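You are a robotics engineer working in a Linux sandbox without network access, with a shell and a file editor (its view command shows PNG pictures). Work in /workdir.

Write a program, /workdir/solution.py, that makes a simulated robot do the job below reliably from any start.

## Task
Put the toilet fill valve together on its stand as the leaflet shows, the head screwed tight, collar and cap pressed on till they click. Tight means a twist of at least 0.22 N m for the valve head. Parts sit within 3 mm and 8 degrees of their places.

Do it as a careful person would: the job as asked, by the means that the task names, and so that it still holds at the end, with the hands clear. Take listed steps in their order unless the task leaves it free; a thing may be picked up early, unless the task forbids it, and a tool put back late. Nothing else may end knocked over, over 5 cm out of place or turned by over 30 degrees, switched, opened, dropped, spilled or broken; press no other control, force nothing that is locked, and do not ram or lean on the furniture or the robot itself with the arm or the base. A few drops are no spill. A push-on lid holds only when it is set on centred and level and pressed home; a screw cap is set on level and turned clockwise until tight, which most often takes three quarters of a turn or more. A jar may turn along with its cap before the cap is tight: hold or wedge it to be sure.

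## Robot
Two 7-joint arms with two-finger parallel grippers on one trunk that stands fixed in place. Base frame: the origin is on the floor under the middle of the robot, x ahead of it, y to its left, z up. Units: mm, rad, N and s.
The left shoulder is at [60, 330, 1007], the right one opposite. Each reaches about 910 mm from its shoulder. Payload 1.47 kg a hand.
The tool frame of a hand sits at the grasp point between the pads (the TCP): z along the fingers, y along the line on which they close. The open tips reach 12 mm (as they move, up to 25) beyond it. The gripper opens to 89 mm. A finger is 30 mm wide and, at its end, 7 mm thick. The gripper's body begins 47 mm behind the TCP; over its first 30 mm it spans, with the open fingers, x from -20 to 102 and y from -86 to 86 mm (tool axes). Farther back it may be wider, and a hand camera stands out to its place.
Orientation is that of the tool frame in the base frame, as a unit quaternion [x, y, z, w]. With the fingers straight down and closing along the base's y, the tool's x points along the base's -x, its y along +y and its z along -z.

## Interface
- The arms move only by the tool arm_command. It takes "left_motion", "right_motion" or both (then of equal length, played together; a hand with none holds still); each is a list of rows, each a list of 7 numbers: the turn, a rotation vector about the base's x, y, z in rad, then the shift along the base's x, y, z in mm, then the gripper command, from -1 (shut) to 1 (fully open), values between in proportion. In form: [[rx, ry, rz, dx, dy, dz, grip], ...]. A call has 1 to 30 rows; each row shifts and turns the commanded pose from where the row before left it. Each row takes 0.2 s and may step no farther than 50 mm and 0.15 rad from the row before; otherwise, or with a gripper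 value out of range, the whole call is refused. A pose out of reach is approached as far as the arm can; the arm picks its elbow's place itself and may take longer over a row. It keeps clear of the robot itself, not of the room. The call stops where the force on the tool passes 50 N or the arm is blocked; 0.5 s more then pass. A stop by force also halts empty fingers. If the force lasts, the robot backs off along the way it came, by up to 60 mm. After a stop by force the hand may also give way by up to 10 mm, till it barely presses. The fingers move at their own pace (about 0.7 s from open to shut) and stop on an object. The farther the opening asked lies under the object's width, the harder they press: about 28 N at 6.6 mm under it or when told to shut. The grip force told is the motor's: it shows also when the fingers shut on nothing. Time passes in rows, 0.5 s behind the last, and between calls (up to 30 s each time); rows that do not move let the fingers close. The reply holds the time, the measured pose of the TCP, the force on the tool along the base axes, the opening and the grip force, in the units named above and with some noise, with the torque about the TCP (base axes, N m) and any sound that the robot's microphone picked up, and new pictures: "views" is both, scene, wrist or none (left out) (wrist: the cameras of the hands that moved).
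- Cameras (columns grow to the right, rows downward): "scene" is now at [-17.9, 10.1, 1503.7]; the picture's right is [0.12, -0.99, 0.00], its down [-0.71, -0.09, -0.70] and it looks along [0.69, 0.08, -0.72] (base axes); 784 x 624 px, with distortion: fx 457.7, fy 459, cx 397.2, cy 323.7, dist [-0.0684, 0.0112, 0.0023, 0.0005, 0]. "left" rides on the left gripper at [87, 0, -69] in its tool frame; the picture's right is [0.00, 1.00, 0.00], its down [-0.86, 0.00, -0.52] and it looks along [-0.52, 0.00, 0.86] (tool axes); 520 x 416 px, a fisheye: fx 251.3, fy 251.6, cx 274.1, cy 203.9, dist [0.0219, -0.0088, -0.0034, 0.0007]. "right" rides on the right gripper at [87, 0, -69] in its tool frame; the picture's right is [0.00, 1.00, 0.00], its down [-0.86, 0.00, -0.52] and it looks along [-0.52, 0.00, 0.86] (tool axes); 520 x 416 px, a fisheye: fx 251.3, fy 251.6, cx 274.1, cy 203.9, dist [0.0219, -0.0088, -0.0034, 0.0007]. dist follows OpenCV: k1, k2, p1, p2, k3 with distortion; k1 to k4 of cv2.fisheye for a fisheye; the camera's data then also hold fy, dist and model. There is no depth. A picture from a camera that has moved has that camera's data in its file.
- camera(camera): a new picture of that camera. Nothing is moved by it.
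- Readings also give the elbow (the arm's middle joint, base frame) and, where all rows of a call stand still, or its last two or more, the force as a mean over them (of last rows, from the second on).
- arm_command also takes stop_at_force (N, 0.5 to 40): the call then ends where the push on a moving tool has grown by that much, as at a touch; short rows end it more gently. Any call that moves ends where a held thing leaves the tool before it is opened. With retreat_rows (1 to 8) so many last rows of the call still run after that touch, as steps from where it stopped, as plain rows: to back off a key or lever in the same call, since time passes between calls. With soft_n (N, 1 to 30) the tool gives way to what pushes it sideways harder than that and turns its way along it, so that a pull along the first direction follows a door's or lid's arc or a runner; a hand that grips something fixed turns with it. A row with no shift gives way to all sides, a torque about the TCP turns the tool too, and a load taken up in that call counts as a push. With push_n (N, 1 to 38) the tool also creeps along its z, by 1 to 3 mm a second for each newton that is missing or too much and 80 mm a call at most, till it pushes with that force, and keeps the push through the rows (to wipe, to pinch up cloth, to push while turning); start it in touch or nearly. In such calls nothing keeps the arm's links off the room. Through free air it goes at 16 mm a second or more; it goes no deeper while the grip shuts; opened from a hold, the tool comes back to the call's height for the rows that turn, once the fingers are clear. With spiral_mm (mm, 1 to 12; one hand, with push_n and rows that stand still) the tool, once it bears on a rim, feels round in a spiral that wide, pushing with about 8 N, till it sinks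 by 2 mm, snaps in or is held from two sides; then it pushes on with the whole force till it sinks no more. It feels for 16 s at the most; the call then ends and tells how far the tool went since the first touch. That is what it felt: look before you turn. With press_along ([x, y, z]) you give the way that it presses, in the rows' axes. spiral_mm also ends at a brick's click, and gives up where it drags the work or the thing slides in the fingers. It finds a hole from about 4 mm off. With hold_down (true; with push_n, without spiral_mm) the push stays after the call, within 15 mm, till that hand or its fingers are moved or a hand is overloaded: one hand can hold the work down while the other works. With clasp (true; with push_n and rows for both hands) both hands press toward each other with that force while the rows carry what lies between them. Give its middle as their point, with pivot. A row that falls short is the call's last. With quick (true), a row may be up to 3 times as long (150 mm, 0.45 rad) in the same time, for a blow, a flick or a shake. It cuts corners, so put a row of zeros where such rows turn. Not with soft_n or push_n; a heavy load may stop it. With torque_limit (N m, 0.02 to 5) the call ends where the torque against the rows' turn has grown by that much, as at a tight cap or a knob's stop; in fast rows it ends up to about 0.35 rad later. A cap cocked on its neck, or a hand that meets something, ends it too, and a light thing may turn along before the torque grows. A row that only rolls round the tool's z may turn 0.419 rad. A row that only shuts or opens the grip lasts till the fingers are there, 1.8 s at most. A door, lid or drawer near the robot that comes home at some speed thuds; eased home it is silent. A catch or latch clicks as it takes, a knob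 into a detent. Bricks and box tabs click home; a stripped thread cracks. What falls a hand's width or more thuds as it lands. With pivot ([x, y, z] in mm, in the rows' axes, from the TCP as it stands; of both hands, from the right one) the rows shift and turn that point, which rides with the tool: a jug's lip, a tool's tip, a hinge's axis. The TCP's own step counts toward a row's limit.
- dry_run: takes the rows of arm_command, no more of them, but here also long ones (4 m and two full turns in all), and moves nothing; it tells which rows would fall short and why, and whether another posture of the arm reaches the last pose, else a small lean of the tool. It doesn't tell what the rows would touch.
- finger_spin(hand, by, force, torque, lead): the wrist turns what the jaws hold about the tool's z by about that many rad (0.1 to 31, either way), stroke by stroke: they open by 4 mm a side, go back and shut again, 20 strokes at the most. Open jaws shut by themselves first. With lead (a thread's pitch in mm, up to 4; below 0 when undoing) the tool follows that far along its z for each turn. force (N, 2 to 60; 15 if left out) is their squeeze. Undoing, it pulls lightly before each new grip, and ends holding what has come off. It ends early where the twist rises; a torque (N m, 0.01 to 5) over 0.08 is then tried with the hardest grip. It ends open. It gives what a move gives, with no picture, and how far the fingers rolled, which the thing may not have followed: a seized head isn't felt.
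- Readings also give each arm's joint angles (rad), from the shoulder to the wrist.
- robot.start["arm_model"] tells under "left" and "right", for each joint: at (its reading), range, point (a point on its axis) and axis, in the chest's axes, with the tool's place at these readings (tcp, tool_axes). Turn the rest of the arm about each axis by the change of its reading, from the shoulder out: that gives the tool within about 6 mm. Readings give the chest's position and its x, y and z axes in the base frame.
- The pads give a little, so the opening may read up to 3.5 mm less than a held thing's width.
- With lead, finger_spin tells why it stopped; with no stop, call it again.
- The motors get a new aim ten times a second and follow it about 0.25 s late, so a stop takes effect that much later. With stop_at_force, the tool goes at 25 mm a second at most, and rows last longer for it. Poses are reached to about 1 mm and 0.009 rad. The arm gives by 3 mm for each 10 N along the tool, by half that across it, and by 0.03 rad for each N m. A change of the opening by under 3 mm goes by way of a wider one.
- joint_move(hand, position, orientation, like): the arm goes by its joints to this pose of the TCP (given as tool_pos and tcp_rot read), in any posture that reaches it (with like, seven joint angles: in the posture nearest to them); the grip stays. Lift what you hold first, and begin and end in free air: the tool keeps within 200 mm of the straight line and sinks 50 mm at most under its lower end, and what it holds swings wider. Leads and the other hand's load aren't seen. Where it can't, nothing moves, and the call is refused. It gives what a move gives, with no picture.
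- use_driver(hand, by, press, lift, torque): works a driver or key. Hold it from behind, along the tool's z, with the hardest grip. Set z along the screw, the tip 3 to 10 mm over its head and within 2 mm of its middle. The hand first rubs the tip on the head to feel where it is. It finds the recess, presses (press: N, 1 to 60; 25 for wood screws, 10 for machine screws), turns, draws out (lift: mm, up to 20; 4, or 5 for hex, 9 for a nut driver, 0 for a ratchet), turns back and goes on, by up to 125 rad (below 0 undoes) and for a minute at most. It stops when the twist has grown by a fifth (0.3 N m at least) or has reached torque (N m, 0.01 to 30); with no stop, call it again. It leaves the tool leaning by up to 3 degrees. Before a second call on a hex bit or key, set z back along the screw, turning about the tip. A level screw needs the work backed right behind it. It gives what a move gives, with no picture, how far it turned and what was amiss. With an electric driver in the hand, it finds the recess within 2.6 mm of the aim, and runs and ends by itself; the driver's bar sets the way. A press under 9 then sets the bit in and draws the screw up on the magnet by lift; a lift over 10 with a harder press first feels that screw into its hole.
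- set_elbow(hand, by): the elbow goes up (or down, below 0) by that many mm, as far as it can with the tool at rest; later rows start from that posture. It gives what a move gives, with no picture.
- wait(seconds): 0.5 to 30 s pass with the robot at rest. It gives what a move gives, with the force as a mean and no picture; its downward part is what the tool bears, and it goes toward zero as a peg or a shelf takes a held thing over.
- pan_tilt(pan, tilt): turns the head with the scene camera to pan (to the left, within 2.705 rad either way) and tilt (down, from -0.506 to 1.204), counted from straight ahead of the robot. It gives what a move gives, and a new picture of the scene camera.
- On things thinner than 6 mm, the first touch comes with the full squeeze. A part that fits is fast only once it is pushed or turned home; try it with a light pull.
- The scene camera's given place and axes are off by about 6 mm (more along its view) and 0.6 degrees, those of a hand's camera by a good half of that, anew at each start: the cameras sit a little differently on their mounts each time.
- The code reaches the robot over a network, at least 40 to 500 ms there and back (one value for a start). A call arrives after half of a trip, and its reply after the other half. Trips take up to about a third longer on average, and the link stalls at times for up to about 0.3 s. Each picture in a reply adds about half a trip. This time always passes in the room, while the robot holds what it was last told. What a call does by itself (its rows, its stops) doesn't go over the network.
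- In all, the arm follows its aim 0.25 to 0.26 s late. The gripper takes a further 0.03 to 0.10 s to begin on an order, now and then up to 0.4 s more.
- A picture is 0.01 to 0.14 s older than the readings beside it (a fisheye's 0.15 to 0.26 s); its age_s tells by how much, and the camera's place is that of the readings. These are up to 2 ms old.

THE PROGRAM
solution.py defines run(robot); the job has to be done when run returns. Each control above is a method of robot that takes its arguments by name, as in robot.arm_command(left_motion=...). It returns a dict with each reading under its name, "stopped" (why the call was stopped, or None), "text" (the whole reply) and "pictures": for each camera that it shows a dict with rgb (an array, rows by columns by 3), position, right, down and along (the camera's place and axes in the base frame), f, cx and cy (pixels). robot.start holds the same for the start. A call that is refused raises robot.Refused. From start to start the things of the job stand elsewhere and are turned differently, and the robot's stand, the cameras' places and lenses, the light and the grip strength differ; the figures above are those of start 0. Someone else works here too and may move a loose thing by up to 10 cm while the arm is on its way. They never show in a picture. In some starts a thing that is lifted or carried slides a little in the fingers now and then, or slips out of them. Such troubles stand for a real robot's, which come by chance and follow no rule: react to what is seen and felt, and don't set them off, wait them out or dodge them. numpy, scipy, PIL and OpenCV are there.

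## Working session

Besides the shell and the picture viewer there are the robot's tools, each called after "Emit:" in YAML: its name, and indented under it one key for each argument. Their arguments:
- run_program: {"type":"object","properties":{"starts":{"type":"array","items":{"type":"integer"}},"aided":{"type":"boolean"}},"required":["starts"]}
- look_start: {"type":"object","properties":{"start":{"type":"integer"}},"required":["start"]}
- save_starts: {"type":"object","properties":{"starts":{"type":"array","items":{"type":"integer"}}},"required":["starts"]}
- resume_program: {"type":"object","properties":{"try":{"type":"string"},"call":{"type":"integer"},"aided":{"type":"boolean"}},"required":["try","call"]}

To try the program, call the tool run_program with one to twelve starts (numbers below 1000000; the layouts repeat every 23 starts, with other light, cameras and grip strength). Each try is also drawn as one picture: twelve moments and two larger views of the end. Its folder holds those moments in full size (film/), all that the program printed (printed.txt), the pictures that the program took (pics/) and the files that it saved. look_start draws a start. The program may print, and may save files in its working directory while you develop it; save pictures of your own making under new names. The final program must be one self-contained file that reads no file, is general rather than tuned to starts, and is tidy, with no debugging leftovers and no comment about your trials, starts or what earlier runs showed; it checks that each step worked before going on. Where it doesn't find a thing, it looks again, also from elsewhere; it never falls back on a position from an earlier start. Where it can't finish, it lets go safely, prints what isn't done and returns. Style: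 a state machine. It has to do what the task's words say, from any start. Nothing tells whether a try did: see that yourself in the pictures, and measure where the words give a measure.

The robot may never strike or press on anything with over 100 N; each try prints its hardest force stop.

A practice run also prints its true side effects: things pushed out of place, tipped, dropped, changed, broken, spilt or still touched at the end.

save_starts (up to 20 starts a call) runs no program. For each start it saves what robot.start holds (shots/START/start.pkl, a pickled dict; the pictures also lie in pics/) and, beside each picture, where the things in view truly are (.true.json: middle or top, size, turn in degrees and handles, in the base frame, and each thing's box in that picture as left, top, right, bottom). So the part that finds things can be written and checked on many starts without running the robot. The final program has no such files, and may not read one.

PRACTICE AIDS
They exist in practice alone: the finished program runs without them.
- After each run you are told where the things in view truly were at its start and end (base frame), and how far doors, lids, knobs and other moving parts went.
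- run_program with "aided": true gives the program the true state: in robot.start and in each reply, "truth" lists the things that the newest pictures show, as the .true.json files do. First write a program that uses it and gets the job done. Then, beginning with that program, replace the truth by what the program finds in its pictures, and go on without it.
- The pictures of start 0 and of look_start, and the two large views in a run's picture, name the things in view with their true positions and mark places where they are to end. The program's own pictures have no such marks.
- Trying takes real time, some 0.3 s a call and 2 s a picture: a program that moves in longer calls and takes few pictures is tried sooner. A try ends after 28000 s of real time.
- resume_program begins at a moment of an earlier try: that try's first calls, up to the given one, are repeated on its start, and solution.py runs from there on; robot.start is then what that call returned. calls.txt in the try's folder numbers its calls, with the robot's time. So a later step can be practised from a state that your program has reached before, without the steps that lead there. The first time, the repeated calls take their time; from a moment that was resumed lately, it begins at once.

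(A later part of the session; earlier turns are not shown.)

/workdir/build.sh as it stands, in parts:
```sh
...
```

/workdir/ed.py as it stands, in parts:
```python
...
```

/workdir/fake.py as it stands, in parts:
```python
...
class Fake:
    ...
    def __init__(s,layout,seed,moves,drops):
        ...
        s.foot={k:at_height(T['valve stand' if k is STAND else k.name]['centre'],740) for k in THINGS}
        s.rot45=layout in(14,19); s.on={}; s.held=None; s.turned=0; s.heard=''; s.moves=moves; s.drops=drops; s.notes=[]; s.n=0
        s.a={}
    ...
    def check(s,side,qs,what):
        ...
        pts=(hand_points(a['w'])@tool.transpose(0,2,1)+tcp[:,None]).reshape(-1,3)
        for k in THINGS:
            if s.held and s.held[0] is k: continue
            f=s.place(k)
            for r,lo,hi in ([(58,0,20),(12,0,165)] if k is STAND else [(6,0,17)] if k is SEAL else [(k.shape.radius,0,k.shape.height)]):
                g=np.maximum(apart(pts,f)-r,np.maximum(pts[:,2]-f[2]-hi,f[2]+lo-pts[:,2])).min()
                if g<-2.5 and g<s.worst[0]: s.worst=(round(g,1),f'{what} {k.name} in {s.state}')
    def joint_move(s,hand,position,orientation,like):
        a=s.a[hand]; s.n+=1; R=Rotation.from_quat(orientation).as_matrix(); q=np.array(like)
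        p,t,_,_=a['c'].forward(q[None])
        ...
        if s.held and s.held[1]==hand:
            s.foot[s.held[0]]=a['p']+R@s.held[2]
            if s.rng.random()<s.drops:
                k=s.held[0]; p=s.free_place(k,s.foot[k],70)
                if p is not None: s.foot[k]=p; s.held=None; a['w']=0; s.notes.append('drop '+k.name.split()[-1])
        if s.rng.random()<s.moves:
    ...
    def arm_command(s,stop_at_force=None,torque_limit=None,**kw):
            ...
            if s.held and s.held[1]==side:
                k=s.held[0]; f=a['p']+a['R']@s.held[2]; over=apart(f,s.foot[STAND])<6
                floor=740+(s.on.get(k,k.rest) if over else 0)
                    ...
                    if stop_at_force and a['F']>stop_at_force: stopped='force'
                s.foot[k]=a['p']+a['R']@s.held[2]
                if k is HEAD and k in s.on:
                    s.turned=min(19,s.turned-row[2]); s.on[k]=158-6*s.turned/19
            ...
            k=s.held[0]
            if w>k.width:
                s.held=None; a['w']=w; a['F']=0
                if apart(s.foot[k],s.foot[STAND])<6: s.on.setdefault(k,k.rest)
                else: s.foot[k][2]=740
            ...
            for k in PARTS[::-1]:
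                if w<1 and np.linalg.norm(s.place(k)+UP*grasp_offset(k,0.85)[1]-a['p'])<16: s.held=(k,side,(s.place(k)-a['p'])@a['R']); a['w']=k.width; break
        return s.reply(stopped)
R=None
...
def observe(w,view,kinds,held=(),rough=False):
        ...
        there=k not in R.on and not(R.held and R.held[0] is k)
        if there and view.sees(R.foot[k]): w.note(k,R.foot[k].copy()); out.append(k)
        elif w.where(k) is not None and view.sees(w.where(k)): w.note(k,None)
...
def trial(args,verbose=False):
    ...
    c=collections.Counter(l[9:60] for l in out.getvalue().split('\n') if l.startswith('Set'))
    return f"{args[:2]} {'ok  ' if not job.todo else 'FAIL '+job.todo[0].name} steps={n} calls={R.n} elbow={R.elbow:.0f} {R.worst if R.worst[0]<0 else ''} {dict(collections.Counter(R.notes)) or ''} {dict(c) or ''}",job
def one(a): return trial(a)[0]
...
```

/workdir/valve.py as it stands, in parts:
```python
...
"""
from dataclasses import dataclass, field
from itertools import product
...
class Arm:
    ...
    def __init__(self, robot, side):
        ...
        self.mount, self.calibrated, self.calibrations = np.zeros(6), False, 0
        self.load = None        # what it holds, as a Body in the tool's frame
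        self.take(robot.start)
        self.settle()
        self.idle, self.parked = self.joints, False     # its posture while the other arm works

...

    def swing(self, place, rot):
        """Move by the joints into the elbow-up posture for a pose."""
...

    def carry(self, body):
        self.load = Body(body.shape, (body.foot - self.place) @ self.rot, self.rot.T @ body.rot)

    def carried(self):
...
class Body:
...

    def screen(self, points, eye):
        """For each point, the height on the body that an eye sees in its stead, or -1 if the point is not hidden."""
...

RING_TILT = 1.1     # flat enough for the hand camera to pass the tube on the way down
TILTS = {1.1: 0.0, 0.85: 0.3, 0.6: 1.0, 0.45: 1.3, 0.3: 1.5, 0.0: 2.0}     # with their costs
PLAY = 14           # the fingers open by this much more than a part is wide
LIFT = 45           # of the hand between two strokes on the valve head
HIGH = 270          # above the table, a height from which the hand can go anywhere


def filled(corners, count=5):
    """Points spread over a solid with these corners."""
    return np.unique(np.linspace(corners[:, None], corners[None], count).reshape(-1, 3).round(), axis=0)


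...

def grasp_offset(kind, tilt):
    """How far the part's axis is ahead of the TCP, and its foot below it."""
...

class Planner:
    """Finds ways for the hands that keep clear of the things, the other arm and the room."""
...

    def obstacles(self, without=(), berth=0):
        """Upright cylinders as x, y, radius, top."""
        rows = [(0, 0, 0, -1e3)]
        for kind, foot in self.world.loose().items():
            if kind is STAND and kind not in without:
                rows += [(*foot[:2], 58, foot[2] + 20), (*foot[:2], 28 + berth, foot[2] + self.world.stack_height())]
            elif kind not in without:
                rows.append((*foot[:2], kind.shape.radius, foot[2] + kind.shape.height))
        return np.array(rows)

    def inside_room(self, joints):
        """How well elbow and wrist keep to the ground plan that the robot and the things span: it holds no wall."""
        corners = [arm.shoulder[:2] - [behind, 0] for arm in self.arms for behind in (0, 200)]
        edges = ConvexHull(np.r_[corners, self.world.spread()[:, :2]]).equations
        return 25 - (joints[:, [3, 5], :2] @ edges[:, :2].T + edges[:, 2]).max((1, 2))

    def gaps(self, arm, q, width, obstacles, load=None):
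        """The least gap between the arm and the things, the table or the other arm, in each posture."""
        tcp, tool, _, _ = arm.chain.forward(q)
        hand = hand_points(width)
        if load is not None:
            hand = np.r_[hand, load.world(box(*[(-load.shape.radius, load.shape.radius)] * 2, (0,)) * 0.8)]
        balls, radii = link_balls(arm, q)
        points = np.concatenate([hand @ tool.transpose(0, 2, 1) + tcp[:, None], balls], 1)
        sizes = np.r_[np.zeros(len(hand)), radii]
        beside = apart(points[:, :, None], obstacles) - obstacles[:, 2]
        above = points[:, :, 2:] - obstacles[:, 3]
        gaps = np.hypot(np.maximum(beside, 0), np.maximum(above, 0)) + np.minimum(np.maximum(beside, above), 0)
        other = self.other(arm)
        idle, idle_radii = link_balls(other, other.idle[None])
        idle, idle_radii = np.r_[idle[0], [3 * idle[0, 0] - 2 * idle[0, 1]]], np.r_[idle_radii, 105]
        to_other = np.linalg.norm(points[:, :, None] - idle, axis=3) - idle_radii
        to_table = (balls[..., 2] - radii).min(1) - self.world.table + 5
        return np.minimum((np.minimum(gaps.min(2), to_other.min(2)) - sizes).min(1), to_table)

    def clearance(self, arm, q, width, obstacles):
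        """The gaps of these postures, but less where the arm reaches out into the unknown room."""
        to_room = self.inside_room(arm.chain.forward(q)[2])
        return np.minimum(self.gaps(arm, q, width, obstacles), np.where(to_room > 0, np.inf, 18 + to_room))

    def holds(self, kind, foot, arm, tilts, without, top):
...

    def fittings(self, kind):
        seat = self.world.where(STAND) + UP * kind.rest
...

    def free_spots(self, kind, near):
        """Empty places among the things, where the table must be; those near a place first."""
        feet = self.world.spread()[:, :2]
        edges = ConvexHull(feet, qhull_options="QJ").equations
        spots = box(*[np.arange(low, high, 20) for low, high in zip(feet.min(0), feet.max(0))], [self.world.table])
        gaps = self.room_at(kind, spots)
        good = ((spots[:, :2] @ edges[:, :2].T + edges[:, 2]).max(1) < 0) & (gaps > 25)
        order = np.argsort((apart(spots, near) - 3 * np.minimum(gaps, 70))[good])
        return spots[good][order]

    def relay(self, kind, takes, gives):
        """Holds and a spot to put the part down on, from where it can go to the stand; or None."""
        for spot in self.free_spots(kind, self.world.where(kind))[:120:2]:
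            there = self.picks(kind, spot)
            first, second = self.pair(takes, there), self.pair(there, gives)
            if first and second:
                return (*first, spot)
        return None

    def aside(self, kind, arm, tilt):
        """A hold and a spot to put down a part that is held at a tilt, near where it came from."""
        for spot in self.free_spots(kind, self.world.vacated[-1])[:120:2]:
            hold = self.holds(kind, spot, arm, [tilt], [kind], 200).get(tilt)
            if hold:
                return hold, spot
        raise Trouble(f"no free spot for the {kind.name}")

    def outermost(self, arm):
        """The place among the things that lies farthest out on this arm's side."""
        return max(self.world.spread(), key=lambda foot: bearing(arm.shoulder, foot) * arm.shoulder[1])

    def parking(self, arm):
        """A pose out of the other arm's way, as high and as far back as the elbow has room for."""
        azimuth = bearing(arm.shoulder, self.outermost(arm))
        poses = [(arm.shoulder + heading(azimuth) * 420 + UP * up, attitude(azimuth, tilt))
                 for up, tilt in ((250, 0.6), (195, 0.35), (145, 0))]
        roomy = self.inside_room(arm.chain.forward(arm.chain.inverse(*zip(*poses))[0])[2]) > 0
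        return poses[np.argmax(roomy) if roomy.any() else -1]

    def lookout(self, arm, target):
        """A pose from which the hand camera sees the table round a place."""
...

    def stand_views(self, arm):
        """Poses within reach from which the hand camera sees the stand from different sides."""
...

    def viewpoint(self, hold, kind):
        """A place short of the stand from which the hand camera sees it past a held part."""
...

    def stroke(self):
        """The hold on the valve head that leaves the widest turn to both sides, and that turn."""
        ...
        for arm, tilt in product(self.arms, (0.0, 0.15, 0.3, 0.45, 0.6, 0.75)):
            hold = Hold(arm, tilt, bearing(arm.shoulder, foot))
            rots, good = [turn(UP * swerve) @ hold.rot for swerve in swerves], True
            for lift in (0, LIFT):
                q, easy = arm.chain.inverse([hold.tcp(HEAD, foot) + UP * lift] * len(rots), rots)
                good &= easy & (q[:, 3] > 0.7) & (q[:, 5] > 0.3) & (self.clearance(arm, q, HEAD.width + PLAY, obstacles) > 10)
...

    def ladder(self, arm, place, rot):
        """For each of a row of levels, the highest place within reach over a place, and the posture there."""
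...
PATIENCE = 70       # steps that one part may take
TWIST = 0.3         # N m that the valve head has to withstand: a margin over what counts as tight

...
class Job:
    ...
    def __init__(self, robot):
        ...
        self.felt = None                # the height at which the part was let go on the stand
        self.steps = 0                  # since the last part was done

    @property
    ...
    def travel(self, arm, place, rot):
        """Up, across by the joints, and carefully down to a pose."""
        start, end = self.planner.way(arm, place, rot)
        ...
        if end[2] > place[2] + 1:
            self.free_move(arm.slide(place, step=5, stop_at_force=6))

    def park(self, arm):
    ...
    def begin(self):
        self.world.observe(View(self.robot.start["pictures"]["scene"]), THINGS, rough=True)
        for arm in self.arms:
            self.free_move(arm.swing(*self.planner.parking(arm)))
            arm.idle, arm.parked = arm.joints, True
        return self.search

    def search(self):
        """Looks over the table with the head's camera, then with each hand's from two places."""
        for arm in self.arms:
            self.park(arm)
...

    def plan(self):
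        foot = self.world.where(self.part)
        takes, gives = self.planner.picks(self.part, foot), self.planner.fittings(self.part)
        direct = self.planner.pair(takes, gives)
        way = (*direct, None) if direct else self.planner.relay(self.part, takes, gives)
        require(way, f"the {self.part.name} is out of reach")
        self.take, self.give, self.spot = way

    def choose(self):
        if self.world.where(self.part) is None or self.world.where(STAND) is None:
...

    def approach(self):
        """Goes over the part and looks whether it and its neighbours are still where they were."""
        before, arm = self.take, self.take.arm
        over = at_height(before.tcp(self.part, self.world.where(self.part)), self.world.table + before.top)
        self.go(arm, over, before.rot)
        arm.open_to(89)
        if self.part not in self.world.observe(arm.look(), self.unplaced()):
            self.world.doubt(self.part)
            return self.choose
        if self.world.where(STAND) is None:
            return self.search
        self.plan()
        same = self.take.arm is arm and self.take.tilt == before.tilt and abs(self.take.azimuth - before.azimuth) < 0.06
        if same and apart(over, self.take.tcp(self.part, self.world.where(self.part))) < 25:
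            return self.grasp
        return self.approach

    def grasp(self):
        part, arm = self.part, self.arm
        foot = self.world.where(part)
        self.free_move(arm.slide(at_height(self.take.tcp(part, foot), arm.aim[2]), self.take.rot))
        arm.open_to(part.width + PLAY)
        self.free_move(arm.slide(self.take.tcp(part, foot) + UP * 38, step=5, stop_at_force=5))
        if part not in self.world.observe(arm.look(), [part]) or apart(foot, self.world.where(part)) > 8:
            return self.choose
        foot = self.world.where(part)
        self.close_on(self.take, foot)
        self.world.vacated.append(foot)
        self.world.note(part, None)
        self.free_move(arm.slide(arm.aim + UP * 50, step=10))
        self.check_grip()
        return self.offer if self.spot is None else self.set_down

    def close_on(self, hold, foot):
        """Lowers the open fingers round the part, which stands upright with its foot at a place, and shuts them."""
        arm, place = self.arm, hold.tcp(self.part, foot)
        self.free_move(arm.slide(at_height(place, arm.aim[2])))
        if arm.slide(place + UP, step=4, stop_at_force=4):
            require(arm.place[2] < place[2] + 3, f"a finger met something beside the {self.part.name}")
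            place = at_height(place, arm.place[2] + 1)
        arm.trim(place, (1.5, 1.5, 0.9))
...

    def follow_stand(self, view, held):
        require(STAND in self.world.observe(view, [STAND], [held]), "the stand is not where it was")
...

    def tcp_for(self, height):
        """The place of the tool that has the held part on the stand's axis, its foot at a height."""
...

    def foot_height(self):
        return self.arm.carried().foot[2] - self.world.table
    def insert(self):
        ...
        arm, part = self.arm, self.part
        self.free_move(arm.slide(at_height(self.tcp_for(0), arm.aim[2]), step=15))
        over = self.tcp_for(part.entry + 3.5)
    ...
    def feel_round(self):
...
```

```bash
cd /workdir; python3 - <<'E'
from ed import *
sub(A,('import dataclass, field','import dataclass, field, replace'))
sub(B,('''    def swing(self''','''    def feel(self, place, step, force):
        """Straight move that ends at a touch; a stop that does not come again at the same place was none."""
        last = np.inf
        while stopped := self.slide(place, step=step, stop_at_force=force):
            if "force" not in stopped or np.linalg.norm(self.place - last) < 2.5:
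                return stopped
            last = self.place
        return None

    def swing(self'''),
('''        self.load = None        # what it holds, as a Body in the tool's frame
''','''        self.load = None        # what it holds, as a Body in the tool's frame
        self.span = 0.0         # how wide that is
'''),
('''    def carry(self, body):
        self.load = Body(body.shape, (body.foot - self.place) @ self.rot, self.rot.T @ body.rot)
''','''    def carry(self, body):
        self.load = body.within(self.place, self.rot)
'''))
sub(C,('''    def screen(self''','''    def within(self, origin, axes):
        """The same body in another frame."""
        return Body(self.shape, (self.foot - origin) @ axes, axes.T @ self.rot)

    def screen(self'''))
between(F,'RING_TILT','def filled','''RING_TILT = 1.1     # flat enough for the hand camera to pass the tube on the way down
TILTS = {1.1: 0.0, 0.85: 0.15, 0.6: 0.5, 0.45: 0.65, 0.3: 0.75, 0.0: 1.0}      # with their costs
TAKING_TILTS = {**TILTS, -0.3: 1.2, -0.6: 2.5}                                  # for a part that has fallen over
LEAVING_TILTS = {**TAKING_TILTS, 1.35: 0.8, -0.6: 1.3, -0.85: 1.5}
ALL_ROUND = np.arange(-12, 12) * np.pi / 12
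PLAY = 14           # the fingers open by this much more than a part is wide
LIFT = 45           # of the hand between two strokes on the valve head
HIGH = 270          # above the table, a height from which the hand can go anywhere


''')
between(F,'def grasp_offset','class Planner','''def grasp_offset(width, low, tilt):
    """How far a part's waist is ahead of the TCP, and its underside below it."""
    tip, sine, cosine = finger_tip(width), abs(np.sin(tilt)), np.cos(tilt)
    return np.sign(tilt) * max(0.0, tip * sine - 15 * cosine - 3), low + tip * cosine + 15 * sine


def reach_below(width, rot):
    """How far the hand reaches below its TCP."""
    return -(hand_points(width) @ rot[2]).min()


def work_left(kind, body):
    """The cost of what remains to be done to a part that is let go on the table in this pose."""
    lean = np.arccos(np.clip(body.rot[2, 2], -1, 1))
    if lean < kind.steady:
        return 2 * lean / kind.steady
    return 8 + 3 * abs(lean - kind.lying) + 6 * (lean > kind.lying + 0.25)


@dataclass
class Hold:
    """One way to come at a part or at the stand."""
    arm: Arm
    tilt: float
    azimuth: float
    width: float
    offset: tuple       # of the held part from the TCP: ahead and below
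    top: float = 0      # above the table, the height that the hand comes down from
    cost: float = 0

    @classmethod
    def upright(cls, kind, arm, tilt, azimuth, top=0):
        return cls(arm, tilt, azimuth, kind.width, grasp_offset(kind.width, kind.low, tilt), top, TILTS.get(tilt, 0))

    @property
    def rot(self):
        return attitude(self.azimuth, self.tilt)

    def tcp(self, foot):
        return foot - heading(self.azimuth) * self.offset[0] + UP * self.offset[1]


''')
between(F,'    def obstacles','    def fittings','''    def obstacles(self, without=(), berth=0):
        """Upright cylinders as x, y, radius, top."""
        rows = [(0, 0, 0, -1e3)]
        for kind, foot in self.world.loose().items():
            if kind is STAND and kind not in without:
                rows += [(*foot[:2], 58, foot[2] + 20), (*foot[:2], 28 + berth, foot[2] + self.world.stack_height())]
            elif kind not in without:
                height = max(kind.shape.height, 2 * kind.shape.radius * (kind in self.world.upset))
                rows.append((*foot[:2], kind.shape.radius, foot[2] + height))
        return np.array(rows)

    def beyond(self, points, corners=()):
        """How far points lie outside the ground plan that the things and some more corners span."""
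        edges = ConvexHull([*self.world.spread()[:, :2], *corners], qhull_options="QJ").equations
        return (points[..., :2] @ edges[:, :2].T + edges[:, 2]).max(-1)

    def beyond_room(self, points):
        """How far points lie outside the ground plan that the robot and the things span: it holds no wall."""
        return self.beyond(points, [arm.shoulder[:2] - [behind, 0] for arm in self.arms for behind in (0, 200)])

    def inside_room(self, arm, q):
        """How well elbow and wrist keep to the known room in each posture."""
        return 25 - self.beyond_room(arm.chain.forward(q)[2][:, [3, 5]]).max(1)

    def gaps(self, arm, q, width, obstacles, load=None):
        """The least gap between the arm and the things, the table or the other arm, in each posture."""
        tcp, tool, _, _ = arm.chain.forward(q)
        hand = hand_points(width)
        if load is not None:
            hand = np.r_[hand, load.world(box(*[np.array([-0.8, 0.8]) * load.shape.radius] * 2, (0, load.shape.height)))]
        balls, radii = link_balls(arm, q)
        points = np.concatenate([hand @ tool.transpose(0, 2, 1) + tcp[:, None], balls], 1)
        sizes = np.r_[np.zeros(len(hand)), radii]
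        beside = apart(points[:, :, None], obstacles) - obstacles[:, 2]
        above = points[:, :, 2:] - obstacles[:, 3]
        gaps = np.hypot(np.maximum(beside, 0), np.maximum(above, 0)) + np.minimum(np.maximum(beside, above), 0)
        other = self.other(arm)
        idle, idle_radii = link_balls(other, other.idle[None])
        idle, idle_radii = np.r_[idle[0], [3 * idle[0, 0] - 2 * idle[0, 1]]], np.r_[idle_radii, 105]
        to_other = np.linalg.norm(points[:, :, None] - idle, axis=3) - idle_radii
        to_table = (balls[..., 2] - radii).min(1) - self.world.table + 5
        return np.minimum((np.minimum(gaps.min(2), to_other.min(2)) - sizes).min(1), to_table)

    def clearance(self, arm, q, width, obstacles):
        """The gaps of these postures, but less where the arm reaches out into the unknown room."""
        to_room = self.inside_room(arm, q)
        return np.minimum(self.gaps(arm, q, width, obstacles), np.where(to_room > 0, np.inf, 18 + to_room))

    def rate(self, ways, foot, without):
        """Those of one arm's holds that can be had at a place, with their costs; the cheapest first."""
        arm, width = ways[0].arm, ways[0].width + PLAY
        rots, lows = np.array([way.rot for way in ways]), np.array([way.tcp(foot) for way in ways])
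        highs = np.array([at_height(place, self.world.table + way.top) for way, place in zip(ways, lows)])
        (low, low_easy), (high, high_easy) = (arm.chain.inverse(places, rots) for places in (lows, highs))
        swerves = np.abs([(way.azimuth - bearing(arm.shoulder, foot) + np.pi) % (2 * np.pi) - np.pi for way in ways])
        bent = (low[:, 5] * high[:, 5] > 0) & (np.minimum(abs(low[:, 5]), abs(high[:, 5])) > 0.25)
        gaps = np.minimum(*(self.clearance(arm, q, width, self.obstacles(without)) for q in (low, high)))
        strain = np.maximum(abs(low[:, 3] - 2), abs(high[:, 3] - 2)) - 0.8
        outreach = self.beyond_room(lows + rots @ [100, 0, -80]) - 50
        already = (apart(lows, arm.aim) < 30) & (np.linalg.norm(rotvec(rots @ arm.aim_rot.T), axis=1) < 0.14)
        costs = (np.maximum([16 - gaps, 5 - gaps, strain, outreach], 0).T @ [0.25, 2, 3, 0.04] - 0.8 * already
                 + 3 * np.minimum(swerves, 0.8) * [0.3 + max(way.tilt, 0) for way in ways])
        good = low_easy & high_easy & (bent | (swerves < 0.01)) & (gaps > 1)
        rated = [replace(way, cost=way.cost + cost) for way, cost, usable in zip(ways, costs, good) if usable]
        return sorted(rated, key=lambda way: way.cost)

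    def holds(self, kind, foot, arm, tilts, without, top):
        """For each tilt, the best way for an arm to hold an upright part with its foot at a place."""
        ways = [Hold.upright(kind, arm, tilt, bearing(arm.shoulder, foot) + swerve, top)
                for tilt in tilts for swerve in np.arange(-6, 7) * (0.15 if tilt > 0.4 else 0.25)]
        return {way.tilt: way for way in self.rate(ways, foot, without)[::-1]}

    def picks(self, kind, foot):
        for top in (200, 120):
            ways = {(arm, tilt): way for arm in self.arms for tilt, way in self.holds(kind, foot, arm, TILTS, [kind], top).items()}
            if ways:
                break
        return ways

''')
between(F,'    def free_spots','    def outermost','''    def free_spots(self, kind, near):
        """Empty places among the things, where the table must be; roomy ones near a place first."""
        feet = self.world.spread()[:, :2]
        spots = box(*[np.arange(low, high, 20) for low, high in zip(feet.min(0), feet.max(0))], [self.world.table])
        gaps, depths = self.room_at(kind, spots), -self.beyond(spots)
        good = (depths > 0) & (gaps > 25)
        order = np.argsort((apart(spots, near) - 3 * np.minimum(gaps, 70) - 2 * np.minimum(depths, 50))[good])
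        return spots[good][order]

    def delivery(self, kind):
        """Holds that take an upright part to the stand, or else to a spot from where it can go there; or None."""
        takes, gives = self.picks(kind, self.world.where(kind)), self.fittings(kind)
        if self.pair(takes, gives):
            return (*self.pair(takes, gives), None)
        for spot in self.free_spots(kind, self.world.where(kind))[:120:2] if takes and gives else ():
            there = self.picks(kind, spot)
            if self.pair(takes, there) and self.pair(there, gives):
                return (*self.pair(takes, there), spot)
        return None

    def leaving(self, kind, arm, width, load, tilt, near):
        """A hold at a tilt and a free spot near a place, for putting down what an arm holds; or None."""
        body = load.within(0, attitude(0, tilt).T)
        offset = body.world(UP * kind.waist)[0], max(-body.lowest(), reach_below(width, attitude(0, tilt)) + 2)
        for spot in self.free_spots(kind, near)[:160:8]:
            ways = [Hold(arm, tilt, bearing(arm.shoulder, spot) + swerve, width, offset, 130) for swerve in ALL_ROUND]
            ways = self.rate(ways, spot, [kind])
            if ways and ways[0].cost < 6:
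                return ways[0], spot
        return None

    def fallen_picks(self, kind):
        """The holds on a part that has fallen over: one for each arm, tilt and way that it then sits in the hand."""
        place, body = self.world.where(kind), self.world.body(kind)
        width, low = 2 * kind.shape.radius - 1, max(2, body.world(UP * kind.waist)[2] - place[2] - 10)
        best = {}
        for arm, (top, extra) in product(self.arms, ((200, 0), (120, 1))):
            along = bearing((0, 0), body.rot[:, 2]) + box((0, np.pi), (0, 0.12, -0.12), [0])[:, :2].sum(1)
            azimuths = bearing(arm.shoulder, place) + ALL_ROUND if body.rot[2, 2] < -0.9 else along
            ways = [Hold(arm, tilt, azimuth, width, grasp_offset(width, low, tilt), top,
                         cost + extra + 0.5 * arm.parked + 12 * abs(attitude(azimuth, 0)[:, 1] @ body.rot[:, 2]))
                    for tilt, cost in TAKING_TILTS.items() for azimuth in azimuths]
            for way in self.rate(ways, place, [kind]):
                key = arm, way.tilt, heading(way.azimuth) @ body.rot[:, 2] > 0.5
                best[key] = min(best.get(key, way), way, key=lambda each: each.cost)
        return best.values()

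    def righting(self, kind):
        """Holds and a spot that turn a fallen part as far upright as one move can; or None."""
        place, options = self.world.where(kind), []
        for take, (tilt, cost) in product(self.fallen_picks(kind), LEAVING_TILTS.items()):
            load = self.world.body(kind).within(take.tcp(place), take.rot)
            body = load.within(0, attitude(0, tilt).T)
            fall = max(body.lowest() + reach_below(take.width, attitude(0, tilt)), 0)
            options.append((take.cost + cost + work_left(kind, body) + fall / 10, take, load, tilt))
        for _, take, load, tilt in sorted(options, key=lambda option: option[0])[:25]:
            leave = self.leaving(kind, take.arm, take.width, load, tilt, place)
            if leave:
                return (take, *leave)
        return None

''')
sub(F,("roomy = self.inside_room(arm.chain.forward(arm.chain.inverse(*zip(*poses))[0])[2]) > 0","roomy = self.inside_room(arm, arm.chain.inverse(*zip(*poses))[0]) > 0"),
("hold = Hold(arm, tilt, bearing(arm.shoulder, foot))","hold = Hold.upright(HEAD, arm, tilt, bearing(arm.shoulder, foot))"),
("[hold.tcp(HEAD, foot) + UP * lift]","[hold.tcp(foot) + UP * lift]"))
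between(F,'    def lookout','    def stand_views','''    def lookout(self, arm, share, tilt):
        """A pose from which the hand camera sees the table, some share of the way from the middle to the arm's side."""
        target = self.world.middle() + share * (self.outermost(arm) - self.world.middle())
        azimuth, reach = bearing(arm.shoulder, target), np.clip(apart(arm.shoulder, target) - 120, 480, 620)
        return at_height(arm.shoulder + heading(azimuth) * reach, self.world.table + HIGH), attitude(azimuth, tilt)

''')
between(F,'    def viewpoint','    def stroke','''    def viewpoint(self, hold, kind, sides=(0,)):
        """A pose short of the stand, or to its side if that is better over the table, to see it past a held part."""
        arm, over = hold.arm, hold.tcp(self.world.where(STAND) + UP * (kind.entry + 20))
        places, rots, costs = [], [], []
        for distance, side in product((100, 85, 70, 55, 40), sides):
            spin = turn(UP * distance * np.sin(side) / apart(arm.shoulder, over))
            places.append(arm.shoulder + spin @ (over - heading(hold.azimuth) * distance * np.cos(side) - arm.shoulder))
            rots.append(spin @ hold.rot)
            costs.append(self.beyond(places[-1]) + 0.4 * apart(places[-1], arm.aim) - 10 * distance)
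        q, easy = arm.chain.inverse(places, rots)
        best = np.argmin(costs + 1e4 * ~(easy & (self.clearance(arm, q, 89, self.obstacles()) > 18)))
        return places[best], rots[best]

''')
between(F,'    def ladder',None,'''    def ladder(self, arm, place, rot, floor):
        """For each of a row of levels from a floor up, the nearest place within reach in line with a place, and the posture there."""
        levels = np.maximum(self.world.table + np.arange(60, HIGH + 100, 30), floor)
        places = np.array([at_height(place, level) for level in (*levels, place[2])])
        q, easy = arm.chain.inverse(places, [rot] * len(places))
        easy[-1] = True
        rungs = (abs(places[:, 2] - levels[:, None]) + 1e4 * ~easy).argmin(1)
        return zip(places[rungs], q[rungs])

    def way(self, arm, place, rot):
        """A start and an end, in line with the tool and with a place, between which the arm can swing: low, but clear.

        An empty hand gives the stand a wide berth, in case it has been moved. A part is carried close over the table.
        """
        berth, floor = (90, place[2]) if arm.load is None else (10, min(place[2], arm.aim[2]))
        obstacles, goal = np.r_[self.obstacles(berth=berth), [(0, 0, 1e4, self.world.table)]], arm.chain.inverse(place, rot)[0]
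        options = []
        for (start, first), (end, last) in zip(self.ladder(arm, arm.aim, arm.aim_rot, arm.aim[2]), self.ladder(arm, place, rot, floor)):
            path = np.linspace(first if start[2] > arm.aim[2] else arm.joints, last, 16)[1:]
            if end[2] < place[2] - 1:
                if np.abs(last - goal)[0, [4, 6]].max() > 0.5:
                    continue
                path = np.r_[path, np.linspace(last, goal[0], 5)]
            gap = self.gaps(arm, path, arm.width, obstacles, arm.load).min()
            if gap > 18:
                return start, end
            options.append((gap, start, end, path))
        _, start, end, path = max(options, key=lambda option: option[0])
        if self.gaps(arm, path, arm.width, self.obstacles(), arm.load).min() < 2:
            raise Trouble(f"no free way for the {arm.side} arm")
        return start, end
''')

sub(G,('''TWIST = 0.3 ''','''SEARCHES = (((1, 0), 0.8), ((0.5, -0.25), 0.55), ((0.8, 0.25), 1.0), ((1, 0), 0.6), ((0.6, 0.1), 0.9))     # lookouts of each search
TWIST = 0.3 '''),
('''        self.steps = 0                  # since the last part was done
''','''        self.steps = self.searches = 0  # since the last part was done
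'''),
('"""Up, across by the joints, and carefully down to a pose."""','"""Up, across by the joints, and up or carefully down to a pose."""'),
('''            self.free_move(arm.slide(place, step=5, stop_at_force=6))
''','''            self.free_move(arm.feel(place, 5, 6))
        elif end[2] < place[2] - 1:
            self.free_move(arm.slide(place, step=20))
'''),
('''        for arm in self.arms:
            self.park(arm)
        self.world.observe(View(self.robot.camera(camera="scene")["pictures"]["scene"]), self.unplaced(), rough=True)
        for arm in self.arms:
            arm.open_to(89)
            for target in (self.planner.outermost(arm), self.world.middle()):
                self.go(arm, *self.planner.lookout(arm, target))
''','''        if self.searches == len(SEARCHES):
            return self.finish
        shares, tilt = SEARCHES[self.searches]
        if self.searches:
            self.world.upset.add(self.part)
        self.searches += 1
        for arm in self.arms:
            self.park(arm)
        self.world.observe(View(self.robot.camera(camera="scene")["pictures"]["scene"]), self.unplaced(), rough=True)
        for arm in self.arms:
            arm.open_to(89)
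            for share in shares:
                self.go(arm, *self.planner.lookout(arm, share, tilt))
'''),
('self.world.stack[part], self.steps = part.seat, 0','self.world.stack[part], self.steps, self.searches = part.seat, 0, 0'))
between(G,'    def plan(self)','    def choose','''    def plan(self):
        upright = self.world.body(self.part).rot[2, 2] > 0.9
        way = self.planner.delivery(self.part) if upright else self.planner.righting(self.part)
        if way is None:
            self.world.doubt(self.part)
            raise Trouble(f"the {self.part.name} is out of reach")
        self.take, self.give, self.spot = way

''')
between(G,'    def approach(self)','    def follow_stand','''    def approach(self):
        """Goes over the part and looks whether it and its neighbours are still where they were."""
        before, arm = self.take, self.take.arm
        over = at_height(before.tcp(self.world.where(self.part)), self.world.table + before.top)
        self.go(arm, over, before.rot)
        arm.open_to(89)
        if self.part not in self.world.observe(arm.look(), self.unplaced()):
            self.world.doubt(self.part)
            return self.choose
        if self.world.where(self.part) is None or self.world.where(STAND) is None:
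            return self.search
        self.plan()
        same = self.take.arm is arm and np.linalg.norm(rotvec(self.take.rot @ before.rot.T)) < 0.14
        if same and apart(over, self.take.tcp(self.world.where(self.part))) < 25:
            return self.grasp
        return self.approach

    def grasp(self):
        """Looks at the part once more from close by, takes hold of it and lifts it."""
        part, arm, world = self.part, self.arm, self.world
        place, axis = world.where(part), world.body(part).rot[:, 2]
        self.free_move(arm.slide(at_height(self.take.tcp(place), arm.aim[2]), self.take.rot))
        arm.open_to(self.take.width + PLAY)
        self.free_move(arm.feel(self.take.tcp(place) + UP * 38, 5, 5))
        if part not in world.observe(arm.look(), [part]):
            world.doubt(part)
            return self.choose
        body = world.body(part)
        if apart(place, world.where(part)) > 8 or axis @ body.rot[:, 2] < 0.95:
            return self.choose
        self.take.azimuth += np.cross(axis, body.rot[:, 2])[2]
        self.close_on(self.take, body)
        world.vacated.append(world.where(part))
        world.note(part, None)
        self.free_move(arm.slide(arm.aim + UP * 50, step=10))
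        self.check_grip()
        return self.offer if self.spot is None else self.set_down

    def close_on(self, hold, body):
        """Lowers the open fingers round the part and shuts them."""
        arm, waist = self.arm, body.world(UP * self.part.waist)
        place = hold.tcp(at_height(waist, body.lowest()))
        self.world.upset.add(self.part)
        self.free_move(arm.slide(at_height(place, arm.aim[2]), hold.rot))
        if arm.feel(place + UP, 4, 4):
            require(arm.place[2] < place[2] + 3, f"a finger met something beside the {self.part.name}")
            place = at_height(place, arm.place[2] + 1)
        arm.trim(place, (1.5, 1.5, 0.9))
        arm.span = hold.width
        arm.open_to(0)
        self.check_grip()
        across = arm.rot[:, 1]
        arm.carry(replace(body, foot=body.foot - across * ((waist - arm.place) @ across)))

    def check_grip(self):
        require(abs(self.arm.width - self.arm.span) < 4, f"the {self.part.name} is not in the fingers as it should be")

    def let_go(self):
        """Takes the load off the hand and opens the fingers."""
        arm = self.arm
        arm.relax()
        arm.open_to(max(arm.span, arm.width) + PLAY)
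        arm.load = None

    def put_aside(self):
        """Chooses a free spot for a part that is held badly."""
        arm = self.arm
        ways = (self.planner.leaving(self.part, arm, arm.width, arm.load, tilt, self.world.vacated[-1])
                for tilt in sorted(LEAVING_TILTS, key=lambda tilt: abs(tilt - self.give.tilt)))
        way = next(filter(None, ways), None)
        require(way, f"no free spot for the {self.part.name}")
        self.give, self.spot = way
        return self.set_down

    def set_down(self):
        """Puts the part on a free spot of the table, to be taken up anew."""
        arm, part, world = self.arm, self.part, self.world
        self.go(arm, self.give.tcp(self.spot) + UP * 60, self.give.rot)
        require(arm.width > 4, f"the {part.name} has left the fingers")
        world.observe(arm.look(), [kind for kind in self.unplaced() if kind is not part], [arm.carried()])
        if self.planner.room_at(part, self.spot) < 12:
            return self.put_aside
        ground = max(arm.place[2] - arm.carried().lowest() - 6, reach_below(arm.width, arm.rot) + 1.5)
        place = arm.aim + UP * (world.table + ground - arm.place[2])
        if not arm.feel(place + UP * 18, 5, 4):
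            arm.slide(place, step=2, stop_at_force=4)
        require(arm.width > 4, f"the {part.name} has left the fingers")
        world.expect(part, arm.carried())
        self.let_go()
        self.free_move(arm.slide(arm.aim + UP * 70, step=10))
        world.observe(arm.look(), [part])
        return self.choose

    # ------------------------------------------------------------ putting it on the stand

    def offer(self):
        """Brings the part before the stand and measures both in one picture, till two pictures agree."""
        arm, world = self.arm, self.world
        self.go(arm, *self.planner.viewpoint(self.give, self.part, (0, 0.5, -0.5, 1, -1)))
        for _ in range(3):
            view, stand = arm.look(), world.where(STAND)
            self.check_grip()
            body, support = fit_held(view, arm.carried(), arm.rot[:, 1])
            require(support > 0.3, f"the {self.part.name} has moved in the fingers")
            foot, support = locate(view, world.stack_bodies(stand), [body], 8)
            if support < 0.45:
                return self.follow_stand(view, body)
            world.note(STAND, foot)
            if apart(foot, stand) < 1.2:
                break
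        arm.carry(body)
        return self.insert

''')
between(G,'    def tcp_for','    def foot_height','''    def tcp_for(self, height, rot):
        """The place of the tool that has the held part on the stand's axis, its foot at a height."""
        return self.world.where(STAND) + UP * height - rot @ self.arm.load.foot

''')
sub(G,("arm.slide(at_height(self.tcp_for(0), arm.aim[2]), step=15))","arm.slide(at_height(self.tcp_for(0, self.give.rot), arm.aim[2]), self.give.rot, step=15))"),
("over = self.tcp_for(part.entry + 3.5)","over = self.tcp_for(part.entry + 3.5, arm.rot)"),
("        middle = arm.aim - UP * 4\n","        middle, rim = arm.aim - UP * 4, max(self.part.entry, self.foot_height() - 0.5)\n"),
("            if self.foot_height() < self.part.entry - 3:\n                arm.slide(at_height","            if self.foot_height() < rim - 3:\n                arm.slide(at_height"),
("viewpoint = self.planner.viewpoint(self.give, self.part)\n","viewpoint, _ = self.planner.viewpoint(self.give, self.part)\n"),
("self.give = Hold(hold.arm, hold.tilt, hold.azimuth + self.sweep)","self.give = replace(hold, azimuth=hold.azimuth + self.sweep)"),
("hold.tcp(HEAD, foot) + UP * LIFT","hold.tcp(foot) + UP * LIFT"),
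("self.close_on(self.give, world.where(STAND) + UP * height)","self.close_on(self.give, Body(HEAD.shape, world.where(STAND) + UP * height))"),
("self.go(self.give.arm, self.planner.viewpoint(self.give, self.part), self.give.rot)","self.go(self.give.arm, *self.planner.viewpoint(self.give, self.part))"),
("at_height(self.give.tcp(part, foot), world.table","at_height(self.give.tcp(foot), world.table"),
("self.close_on(self.give, foot)","self.close_on(self.give, Body(part.shape, foot))"))
E
sh build.sh; python3 -c "import valve"; python3 -m pyflakes valve.py 2>/dev/null; grep -n "gripping\|\.tcp(.*,.*)" valve.py | cut -c1-140
```

```text
1092:            load = self.world.body(kind).within(take.tcp(place), take.rot)
1152:                q, easy = arm.chain.inverse([hold.tcp(foot) + UP * lift] * len(rots), rots)
1343:        over = at_height(before.tcp(self.world.where(self.part)), self.world.table + before.top)
1361:        self.free_move(arm.slide(at_height(self.take.tcp(place), arm.aim[2]), self.take.rot))
1363:        self.free_move(arm.feel(self.take.tcp(place) + UP * 38, 5, 5))
1381:        place = hold.tcp(at_height(waist, body.lowest()))
1417:        self.go(arm, self.give.tcp(self.spot) + UP * 60, self.give.rot)
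1554:        self.go(hold.arm, hold.tcp(foot) + UP * LIFT, hold.rot)
1627:        self.go(self.give.arm, at_height(self.give.tcp(foot), world.table + self.give.top), self.give.rot)
```

```bash
cd /workdir; python3 - <<'E'
from ed import *
sub(F,("3 * np.minimum(swerves, 0.8) *","3 * np.minimum(swerves, 0.6 + swerves / 4) *"))
K='/workdir/fake.py'
sub(K,("s.rot45=layout in(14,19);","s.pose={k:(0,0) for k in THINGS}; s.rot45=layout in(14,19);"),
("""            if s.held and s.held[0] is k: continue
            f=s.place(k)
""","""            if s.held and s.held[0] is k: continue
            f=s.place(k)
            if s.pose[k][0]:
                b=k.resting(f,*s.pose[k]); n=k.shape.holds((pts-b.foot)@b.rot).sum()
                if n>2: s.notes.append(f'HIT fallen {k.name} {what} {s.state}')
                continue
"""),
("        for k in THINGS:\n            if s.held and","        if pts[:,2].min()<739: s.notes.append(f'TABLE {what} {s.state}')\n        for k in THINGS:\n            if s.held and"),
("""            s.foot[s.held[0]]=a['p']+R@s.held[2]
""","""            s.foot[s.held[0]]=a['p']+R@s.held[2].foot
"""),
("s.foot[k]=p; s.held=None; a['w']=0; s.notes.append('drop '+k.name.split()[-1])","s.foot[k]=p; s.held=None; a['w']=0; s.pose[k]=([0,np.pi,k.lying if k is not WASHER else np.pi][s.rng.integers(3)],s.rng.uniform(0,6.28)); s.notes.append(f'drop {k.name.split()[-1]} {s.pose[k][0]:.1f}')"),
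("k=s.held[0]; f=a['p']+a['R']@s.held[2]; over=apart(f,s.foot[STAND])<6","k=s.held[0]; b=Body(k.shape,a['p']+a['R']@s.held[2].foot,a['R']@s.held[2].rot); f=at_height(b.foot,b.lowest()); over=apart(f,s.foot[STAND])<6"),
("s.foot[k]=a['p']+a['R']@s.held[2]\n                if k is HEAD","s.foot[k]=a['p']+a['R']@s.held[2].foot\n                if k is HEAD"),
("""            if w>k.width:
                s.held=None; a['w']=w; a['F']=0
""","""            if w>a['w']:
                b=Body(k.shape,a['p']+a['R']@s.held[2].foot,a['R']@s.held[2].rot); lean=np.arccos(np.clip(b.rot[2,2],-1,1))
                s.held=None; a['w']=w; a['F']=0; tip={WASHER:1.3,COLLAR:1.18,CUP:.83,FILTER:.33,HEAD:.88,SEAL:1.2,CAP:.95}[k]
                if s.pose[k][0]: s.notes.append(f'tumble {k.name.split()[-1]} {s.pose[k][0]:.1f}->{lean:.1f} fall {b.lowest()-740:.0f}')
                s.pose[k]=(0,0) if lean<tip else (k.lying,bearing((0,0),b.rot[:,2])) if lean<k.lying+0.35 and k is not WASHER else (np.pi,0); s.foot[k]=b.world(UP*k.waist*(lean>0.05))
"""),
("                if w<1 and np.linalg.norm(s.place(k)+UP*grasp_offset(k,0.85)[1]-a['p'])<16: s.held=(k,side,(s.place(k)-a['p'])@a['R']); a['w']=k.width; break",
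"""                b=k.resting(s.place(k),*s.pose[k]); wd=2*k.shape.radius-1 if s.pose[k][0] else k.width
                g=(b.world(UP*(k.waist if s.pose[k][0] else k.low+4))-a['p'])@a['R']
                if w<1 and abs(g[0])<16 and abs(g[1])<8 and -12<g[2]<finger_tip(wd)+1: s.held=(k,side,b.within(a['p'],a['R'])); a['w']=wd; break"""),
("w.note(k,R.foot[k].copy()); out.append(k)","w.note(k,R.foot[k].copy()); g=w.best(k); g.lean,g.yaw=R.pose[k]; out.append(k)"),
("{dict(collections.Counter(R.notes)) or ''}","{R.notes or ''}"))
E
sh build.sh; export OMP_NUM_THREADS=1; time python3 fake.py 1 0 0 | cut -c1-200
```

```text
(0, 100) ok   steps=77 calls=387 elbow=-377   
(1, 101) ok   steps=77 calls=375 elbow=-456   
(2, 102) ok   steps=76 calls=364 elbow=-370   
(3, 103) ok   steps=78 calls=397 elbow=-420   
(4, 104) ok   steps=76 calls=367 elbow=-366   
(5, 105) ok   steps=76 calls=375 elbow=-393   
(6, 106) ok   steps=81 calls=413 elbow=-443   
(7, 107) ok   steps=77 calls=378 elbow=-365   
(8, 108) ok   steps=77 calls=382 elbow=-361   
(9, 109) ok   steps=77 calls=380 elbow=-367   
(10, 110) ok   steps=76 calls=361 elbow=-375   
(11, 111) ok   steps=76 calls=375 elbow=-427   
(12, 112) ok   steps=76 calls=369 elbow=-495   
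(13, 113) ok   steps=77 calls=377 elbow=-467   
(14, 114) ok   steps=80 calls=399 elbow=-248   
(15, 115) ok   steps=76 calls=373 elbow=-378   
(16, 116) ok   steps=81 calls=414 elbow=-472   
(17, 117) ok   steps=78 calls=393 elbow=-425   
(18, 118) ok   steps=76 calls=364 elbow=-369   
(19, 119) ok   steps=76 calls=369 elbow=-249   
(20, 120) ok   steps=77 calls=385 elbow=-438   
(21, 121) ok   steps=76 calls=373 elbow=-481   
(22, 122) ok   steps=77 calls=372 elbow=-358   
real	2m14.490s
user	4m13.051s
sys	0m4.310s
```

```bash
cd /workdir; export OMP_NUM_THREADS=1; time python3 fake.py 2 0.0 0.25 | sed "s/'//g; s/tumble /t /g" | cut -c1-330
```

```text
(0, 200) FAIL valve seal steps=142 calls=790 elbow=-377  [drop washer 3.1, drop washer 0.0, drop seal 2.1, t seal 2.1->2.1 fall 0, t seal 2.1->2.1 fall 0, t seal 2.1->2.1 fall 0, t seal 2.1->2.1 fall 0, t seal 2.1->2.1 fall 0, t seal 2.1->2.1 fall 0, t seal 2.1->2.1 fall 0, t seal 2.1->2.1 fall 0, t seal 2.1->2.1 fall 0, t seal 
(1, 201) ok   steps=142 calls=697 elbow=-456  [drop washer 3.1, drop washer 3.1, t washer 3.1->1.2 fall 11, drop collar 1.6, t collar 1.6->0.2 fall 12, drop collar 0.0, drop collar 3.1, t collar 3.1->1.4 fall 0, t collar 1.6->0.8 fall 0, drop head 3.1, drop head 0.0] {the cone washer is not in the fingers as it should : 1, the c
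(2, 202) ok   steps=112 calls=537 elbow=-370  [drop cup 0.0, drop cup 3.1, drop cup 3.1, t cup 3.1->1.7 fall 0, t cup 1.6->0.4 fall 0, drop filter 0.0] {the float cup is not in the fingers as it should be: 2, the float cup has left the fingers.: 1, the inlet filter is not in the fingers as it should: 1}
(3, 203) ok   steps=156 calls=786 elbow=-420  [drop washer 0.0, drop washer 3.1, t washer 3.1->1.2 fall 11, drop cup 1.6, t cup 1.6->0.2 fall 0, drop filter 3.1, t filter 3.1->1.4 fall 10, drop filter 0.0, drop seal 0.0, drop seal 0.0, drop cap 3.1, t cap 3.1->1.7 fall 0, t cap 1.6->0.5 fall 0] {the cone washer is not in the fin
(4, 204) ok   steps=76 calls=367 elbow=-366   
(5, 205) ok   steps=116 calls=582 elbow=-393  [drop washer 3.1, t washer 3.1->1.2 fall 11, drop washer 3.1, t washer 3.1->1.2 fall 11, drop washer 3.1, t washer 3.1->1.2 fall 11, drop cap 0.0] {the cone washer is not in the fingers as it should : 3, the valve cap is not in the fingers as it should be: 1}
(6, 206) ok   steps=96 calls=499 elbow=-443  [drop head 3.1, t head 3.1->1.4 fall 0, t head 1.5->0.4 fall 0] {the valve head is not in the fingers as it should b: 1}
(7, 207) FAIL inlet filter steps=101 calls=585 elbow=-365  [drop filter 3.1, drop filter 1.4, t filter 1.4->1.4 fall 0, t filter 1.4->1.4 fall 0, t filter 1.4->1.4 fall 0, t filter 1.4->1.4 fall 0, t filter 1.4->1.4 fall 0, t filter 1.4->1.4 fall 0, t filter 1.4->1.4 fall 0, t filter 1.4->1.4 fall 0, t filter 1.4->1.4 fall 0, t 
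(8, 208) ok   steps=129 calls=661 elbow=-361  [drop washer 3.1, t washer 3.1->1.2 fall 11, drop cap 1.6, drop cap 3.1, t cap 3.1->1.4 fall 0, t cap 1.6->1.6 fall 0, t cap 1.6->1.6 fall 0, drop cap 1.6, t cap 1.6->0.2 fall 0] {the cone washer is not in the fingers as it should : 1, the valve cap is not in the fingers as it should
(9, 209) ok   steps=121 calls=610 elbow=-367  [drop collar 3.1, t collar 3.1->1.7 fall 2, t collar 1.6->0.5 fall 3, drop cup 1.6, t cup 1.6->0.5 fall 0, drop seal 2.1, t seal 2.1->0.7 fall 13, drop cap 0.0] {the lock collar is not in the fingers as it should : 1, the float cup is not in the fingers as it should be: 1, the valve 
(10, 210) FAIL valve cap steps=172 calls=872 elbow=-375  [drop cup 1.6, t cup 1.6->0.5 fall 0, drop filter 1.4, drop filter 0.0, drop seal 2.1, t seal 2.1->0.7 fall 5, drop cap 1.6, drop cap 1.6, drop cap 3.1, t cap 3.1->1.4 fall 0, t cap 1.6->1.6 fall 0, t cap 1.6->1.6 fall 0, t cap 1.6->1.6 fall 0, t cap 1.6->1.6 fall 0, t cap
(11, 211) ok   steps=131 calls=667 elbow=-427  [drop washer 3.1, t washer 3.1->1.2 fall 11, drop collar 3.1, t collar 3.1->1.7 fall 1, t collar 1.6->0.7 fall 9, drop cup 1.6, t cup 1.6->0.2 fall 0, drop seal 2.1, t seal 2.1->2.1 fall 0, drop seal 0.0] {the cone washer is not in the fingers as it should : 1, the lock collar is no
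(12, 212) ok   steps=117 calls=597 elbow=-495  [drop cup 3.1, t cup 3.1->1.7 fall 0, t cup 1.6->0.2 fall 0, drop cap 3.1, t cap 3.1->1.7 fall 0, t cap 1.6->0.5 fall 0, drop cap 1.6, t cap 1.6->0.5 fall 0] {the float cup is not in the fingers as it should be: 1, the valve cap is not in the fingers as it should be: 2}
(13, 213) ok   steps=77 calls=377 elbow=-467   
(14, 214) ok   steps=94 calls=461 elbow=-254  [drop cup 0.0, drop cap 0.0] {the float cup is not in the fingers as it should be: 1, the valve cap is not in the fingers as it should be: 1}
(15, 215) ok   steps=165 calls=854 elbow=-378  [drop washer 0.0, drop cup 1.6, t cup 1.6->0.2 fall 0, drop cup 3.1, t cup 3.1->1.4 fall 0, t cup 1.6->0.2 fall 0, drop cup 3.1, t cup 3.1->1.4 fall 0, drop cup 3.1, t cup 3.1->1.7 fall 0, t cup 1.6->0.2 fall 0, drop seal 3.1, t seal 3.1->2.3 fall 0, t seal 2.1->2.1 fall 0, t seal 2
(16, 216) ok   steps=114 calls=591 elbow=-472  [drop washer 0.0, drop washer 0.0, drop washer 0.0] {the cone washer is not in the fingers as it should : 3}
(17, 217) ok   steps=78 calls=393 elbow=-425   
(18, 218) ok   steps=97 calls=450 elbow=-369  [drop cup 0.0, drop cup 1.6, drop cup 0.0] {the float cup is not in the fingers as it should be: 2, the float cup has left the fingers.: 1}
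(19, 219) ok   steps=119 calls=571 elbow=-242  [drop washer 3.1, t washer 3.1->1.2 fall 11, drop washer 3.1, drop washer 0.0, drop head 1.5, drop head 1.5, t head 1.5->0.1 fall 4] {the cone washer is not in the fingers as it should : 2, the cone washer has left the fingers.: 1, the valve head is not in the fingers as it should b
(20, 220) ok   steps=183 calls=925 elbow=-438  [drop washer 3.1, t washer 3.1->1.2 fall 11, drop washer 3.1, t washer 3.1->1.2 fall 11, drop cup 3.1, t cup 3.1->1.7 fall 0, t cup 1.6->0.2 fall 0, drop cup 1.6, drop cup 3.1, drop cup 3.1, t cup 3.1->1.4 fall 0, t cup 1.6->0.5 fall 0, drop filter 3.1, t filter 3.1->1.4 fall 10, dr
(21, 221) ok   steps=98 calls=486 elbow=-481  [drop head 0.0, drop seal 3.1, t seal 3.1->2.3 fall 0, t seal 2.1->0.7 fall 13] {the valve head is not in the fingers as it should b: 1, the valve seal is not in the fingers as it should b: 1}
(22, 222) ok   steps=105 calls=490 elbow=-358  [drop head 0.0, drop head 0.0, drop cap 0.0, drop cap 0.0] {the valve head is not in the fingers as it should b: 2, the valve cap is not in the fingers as it should be: 2}
real	5m24.201s
user	10m34.735s
sys	0m2.816s
```

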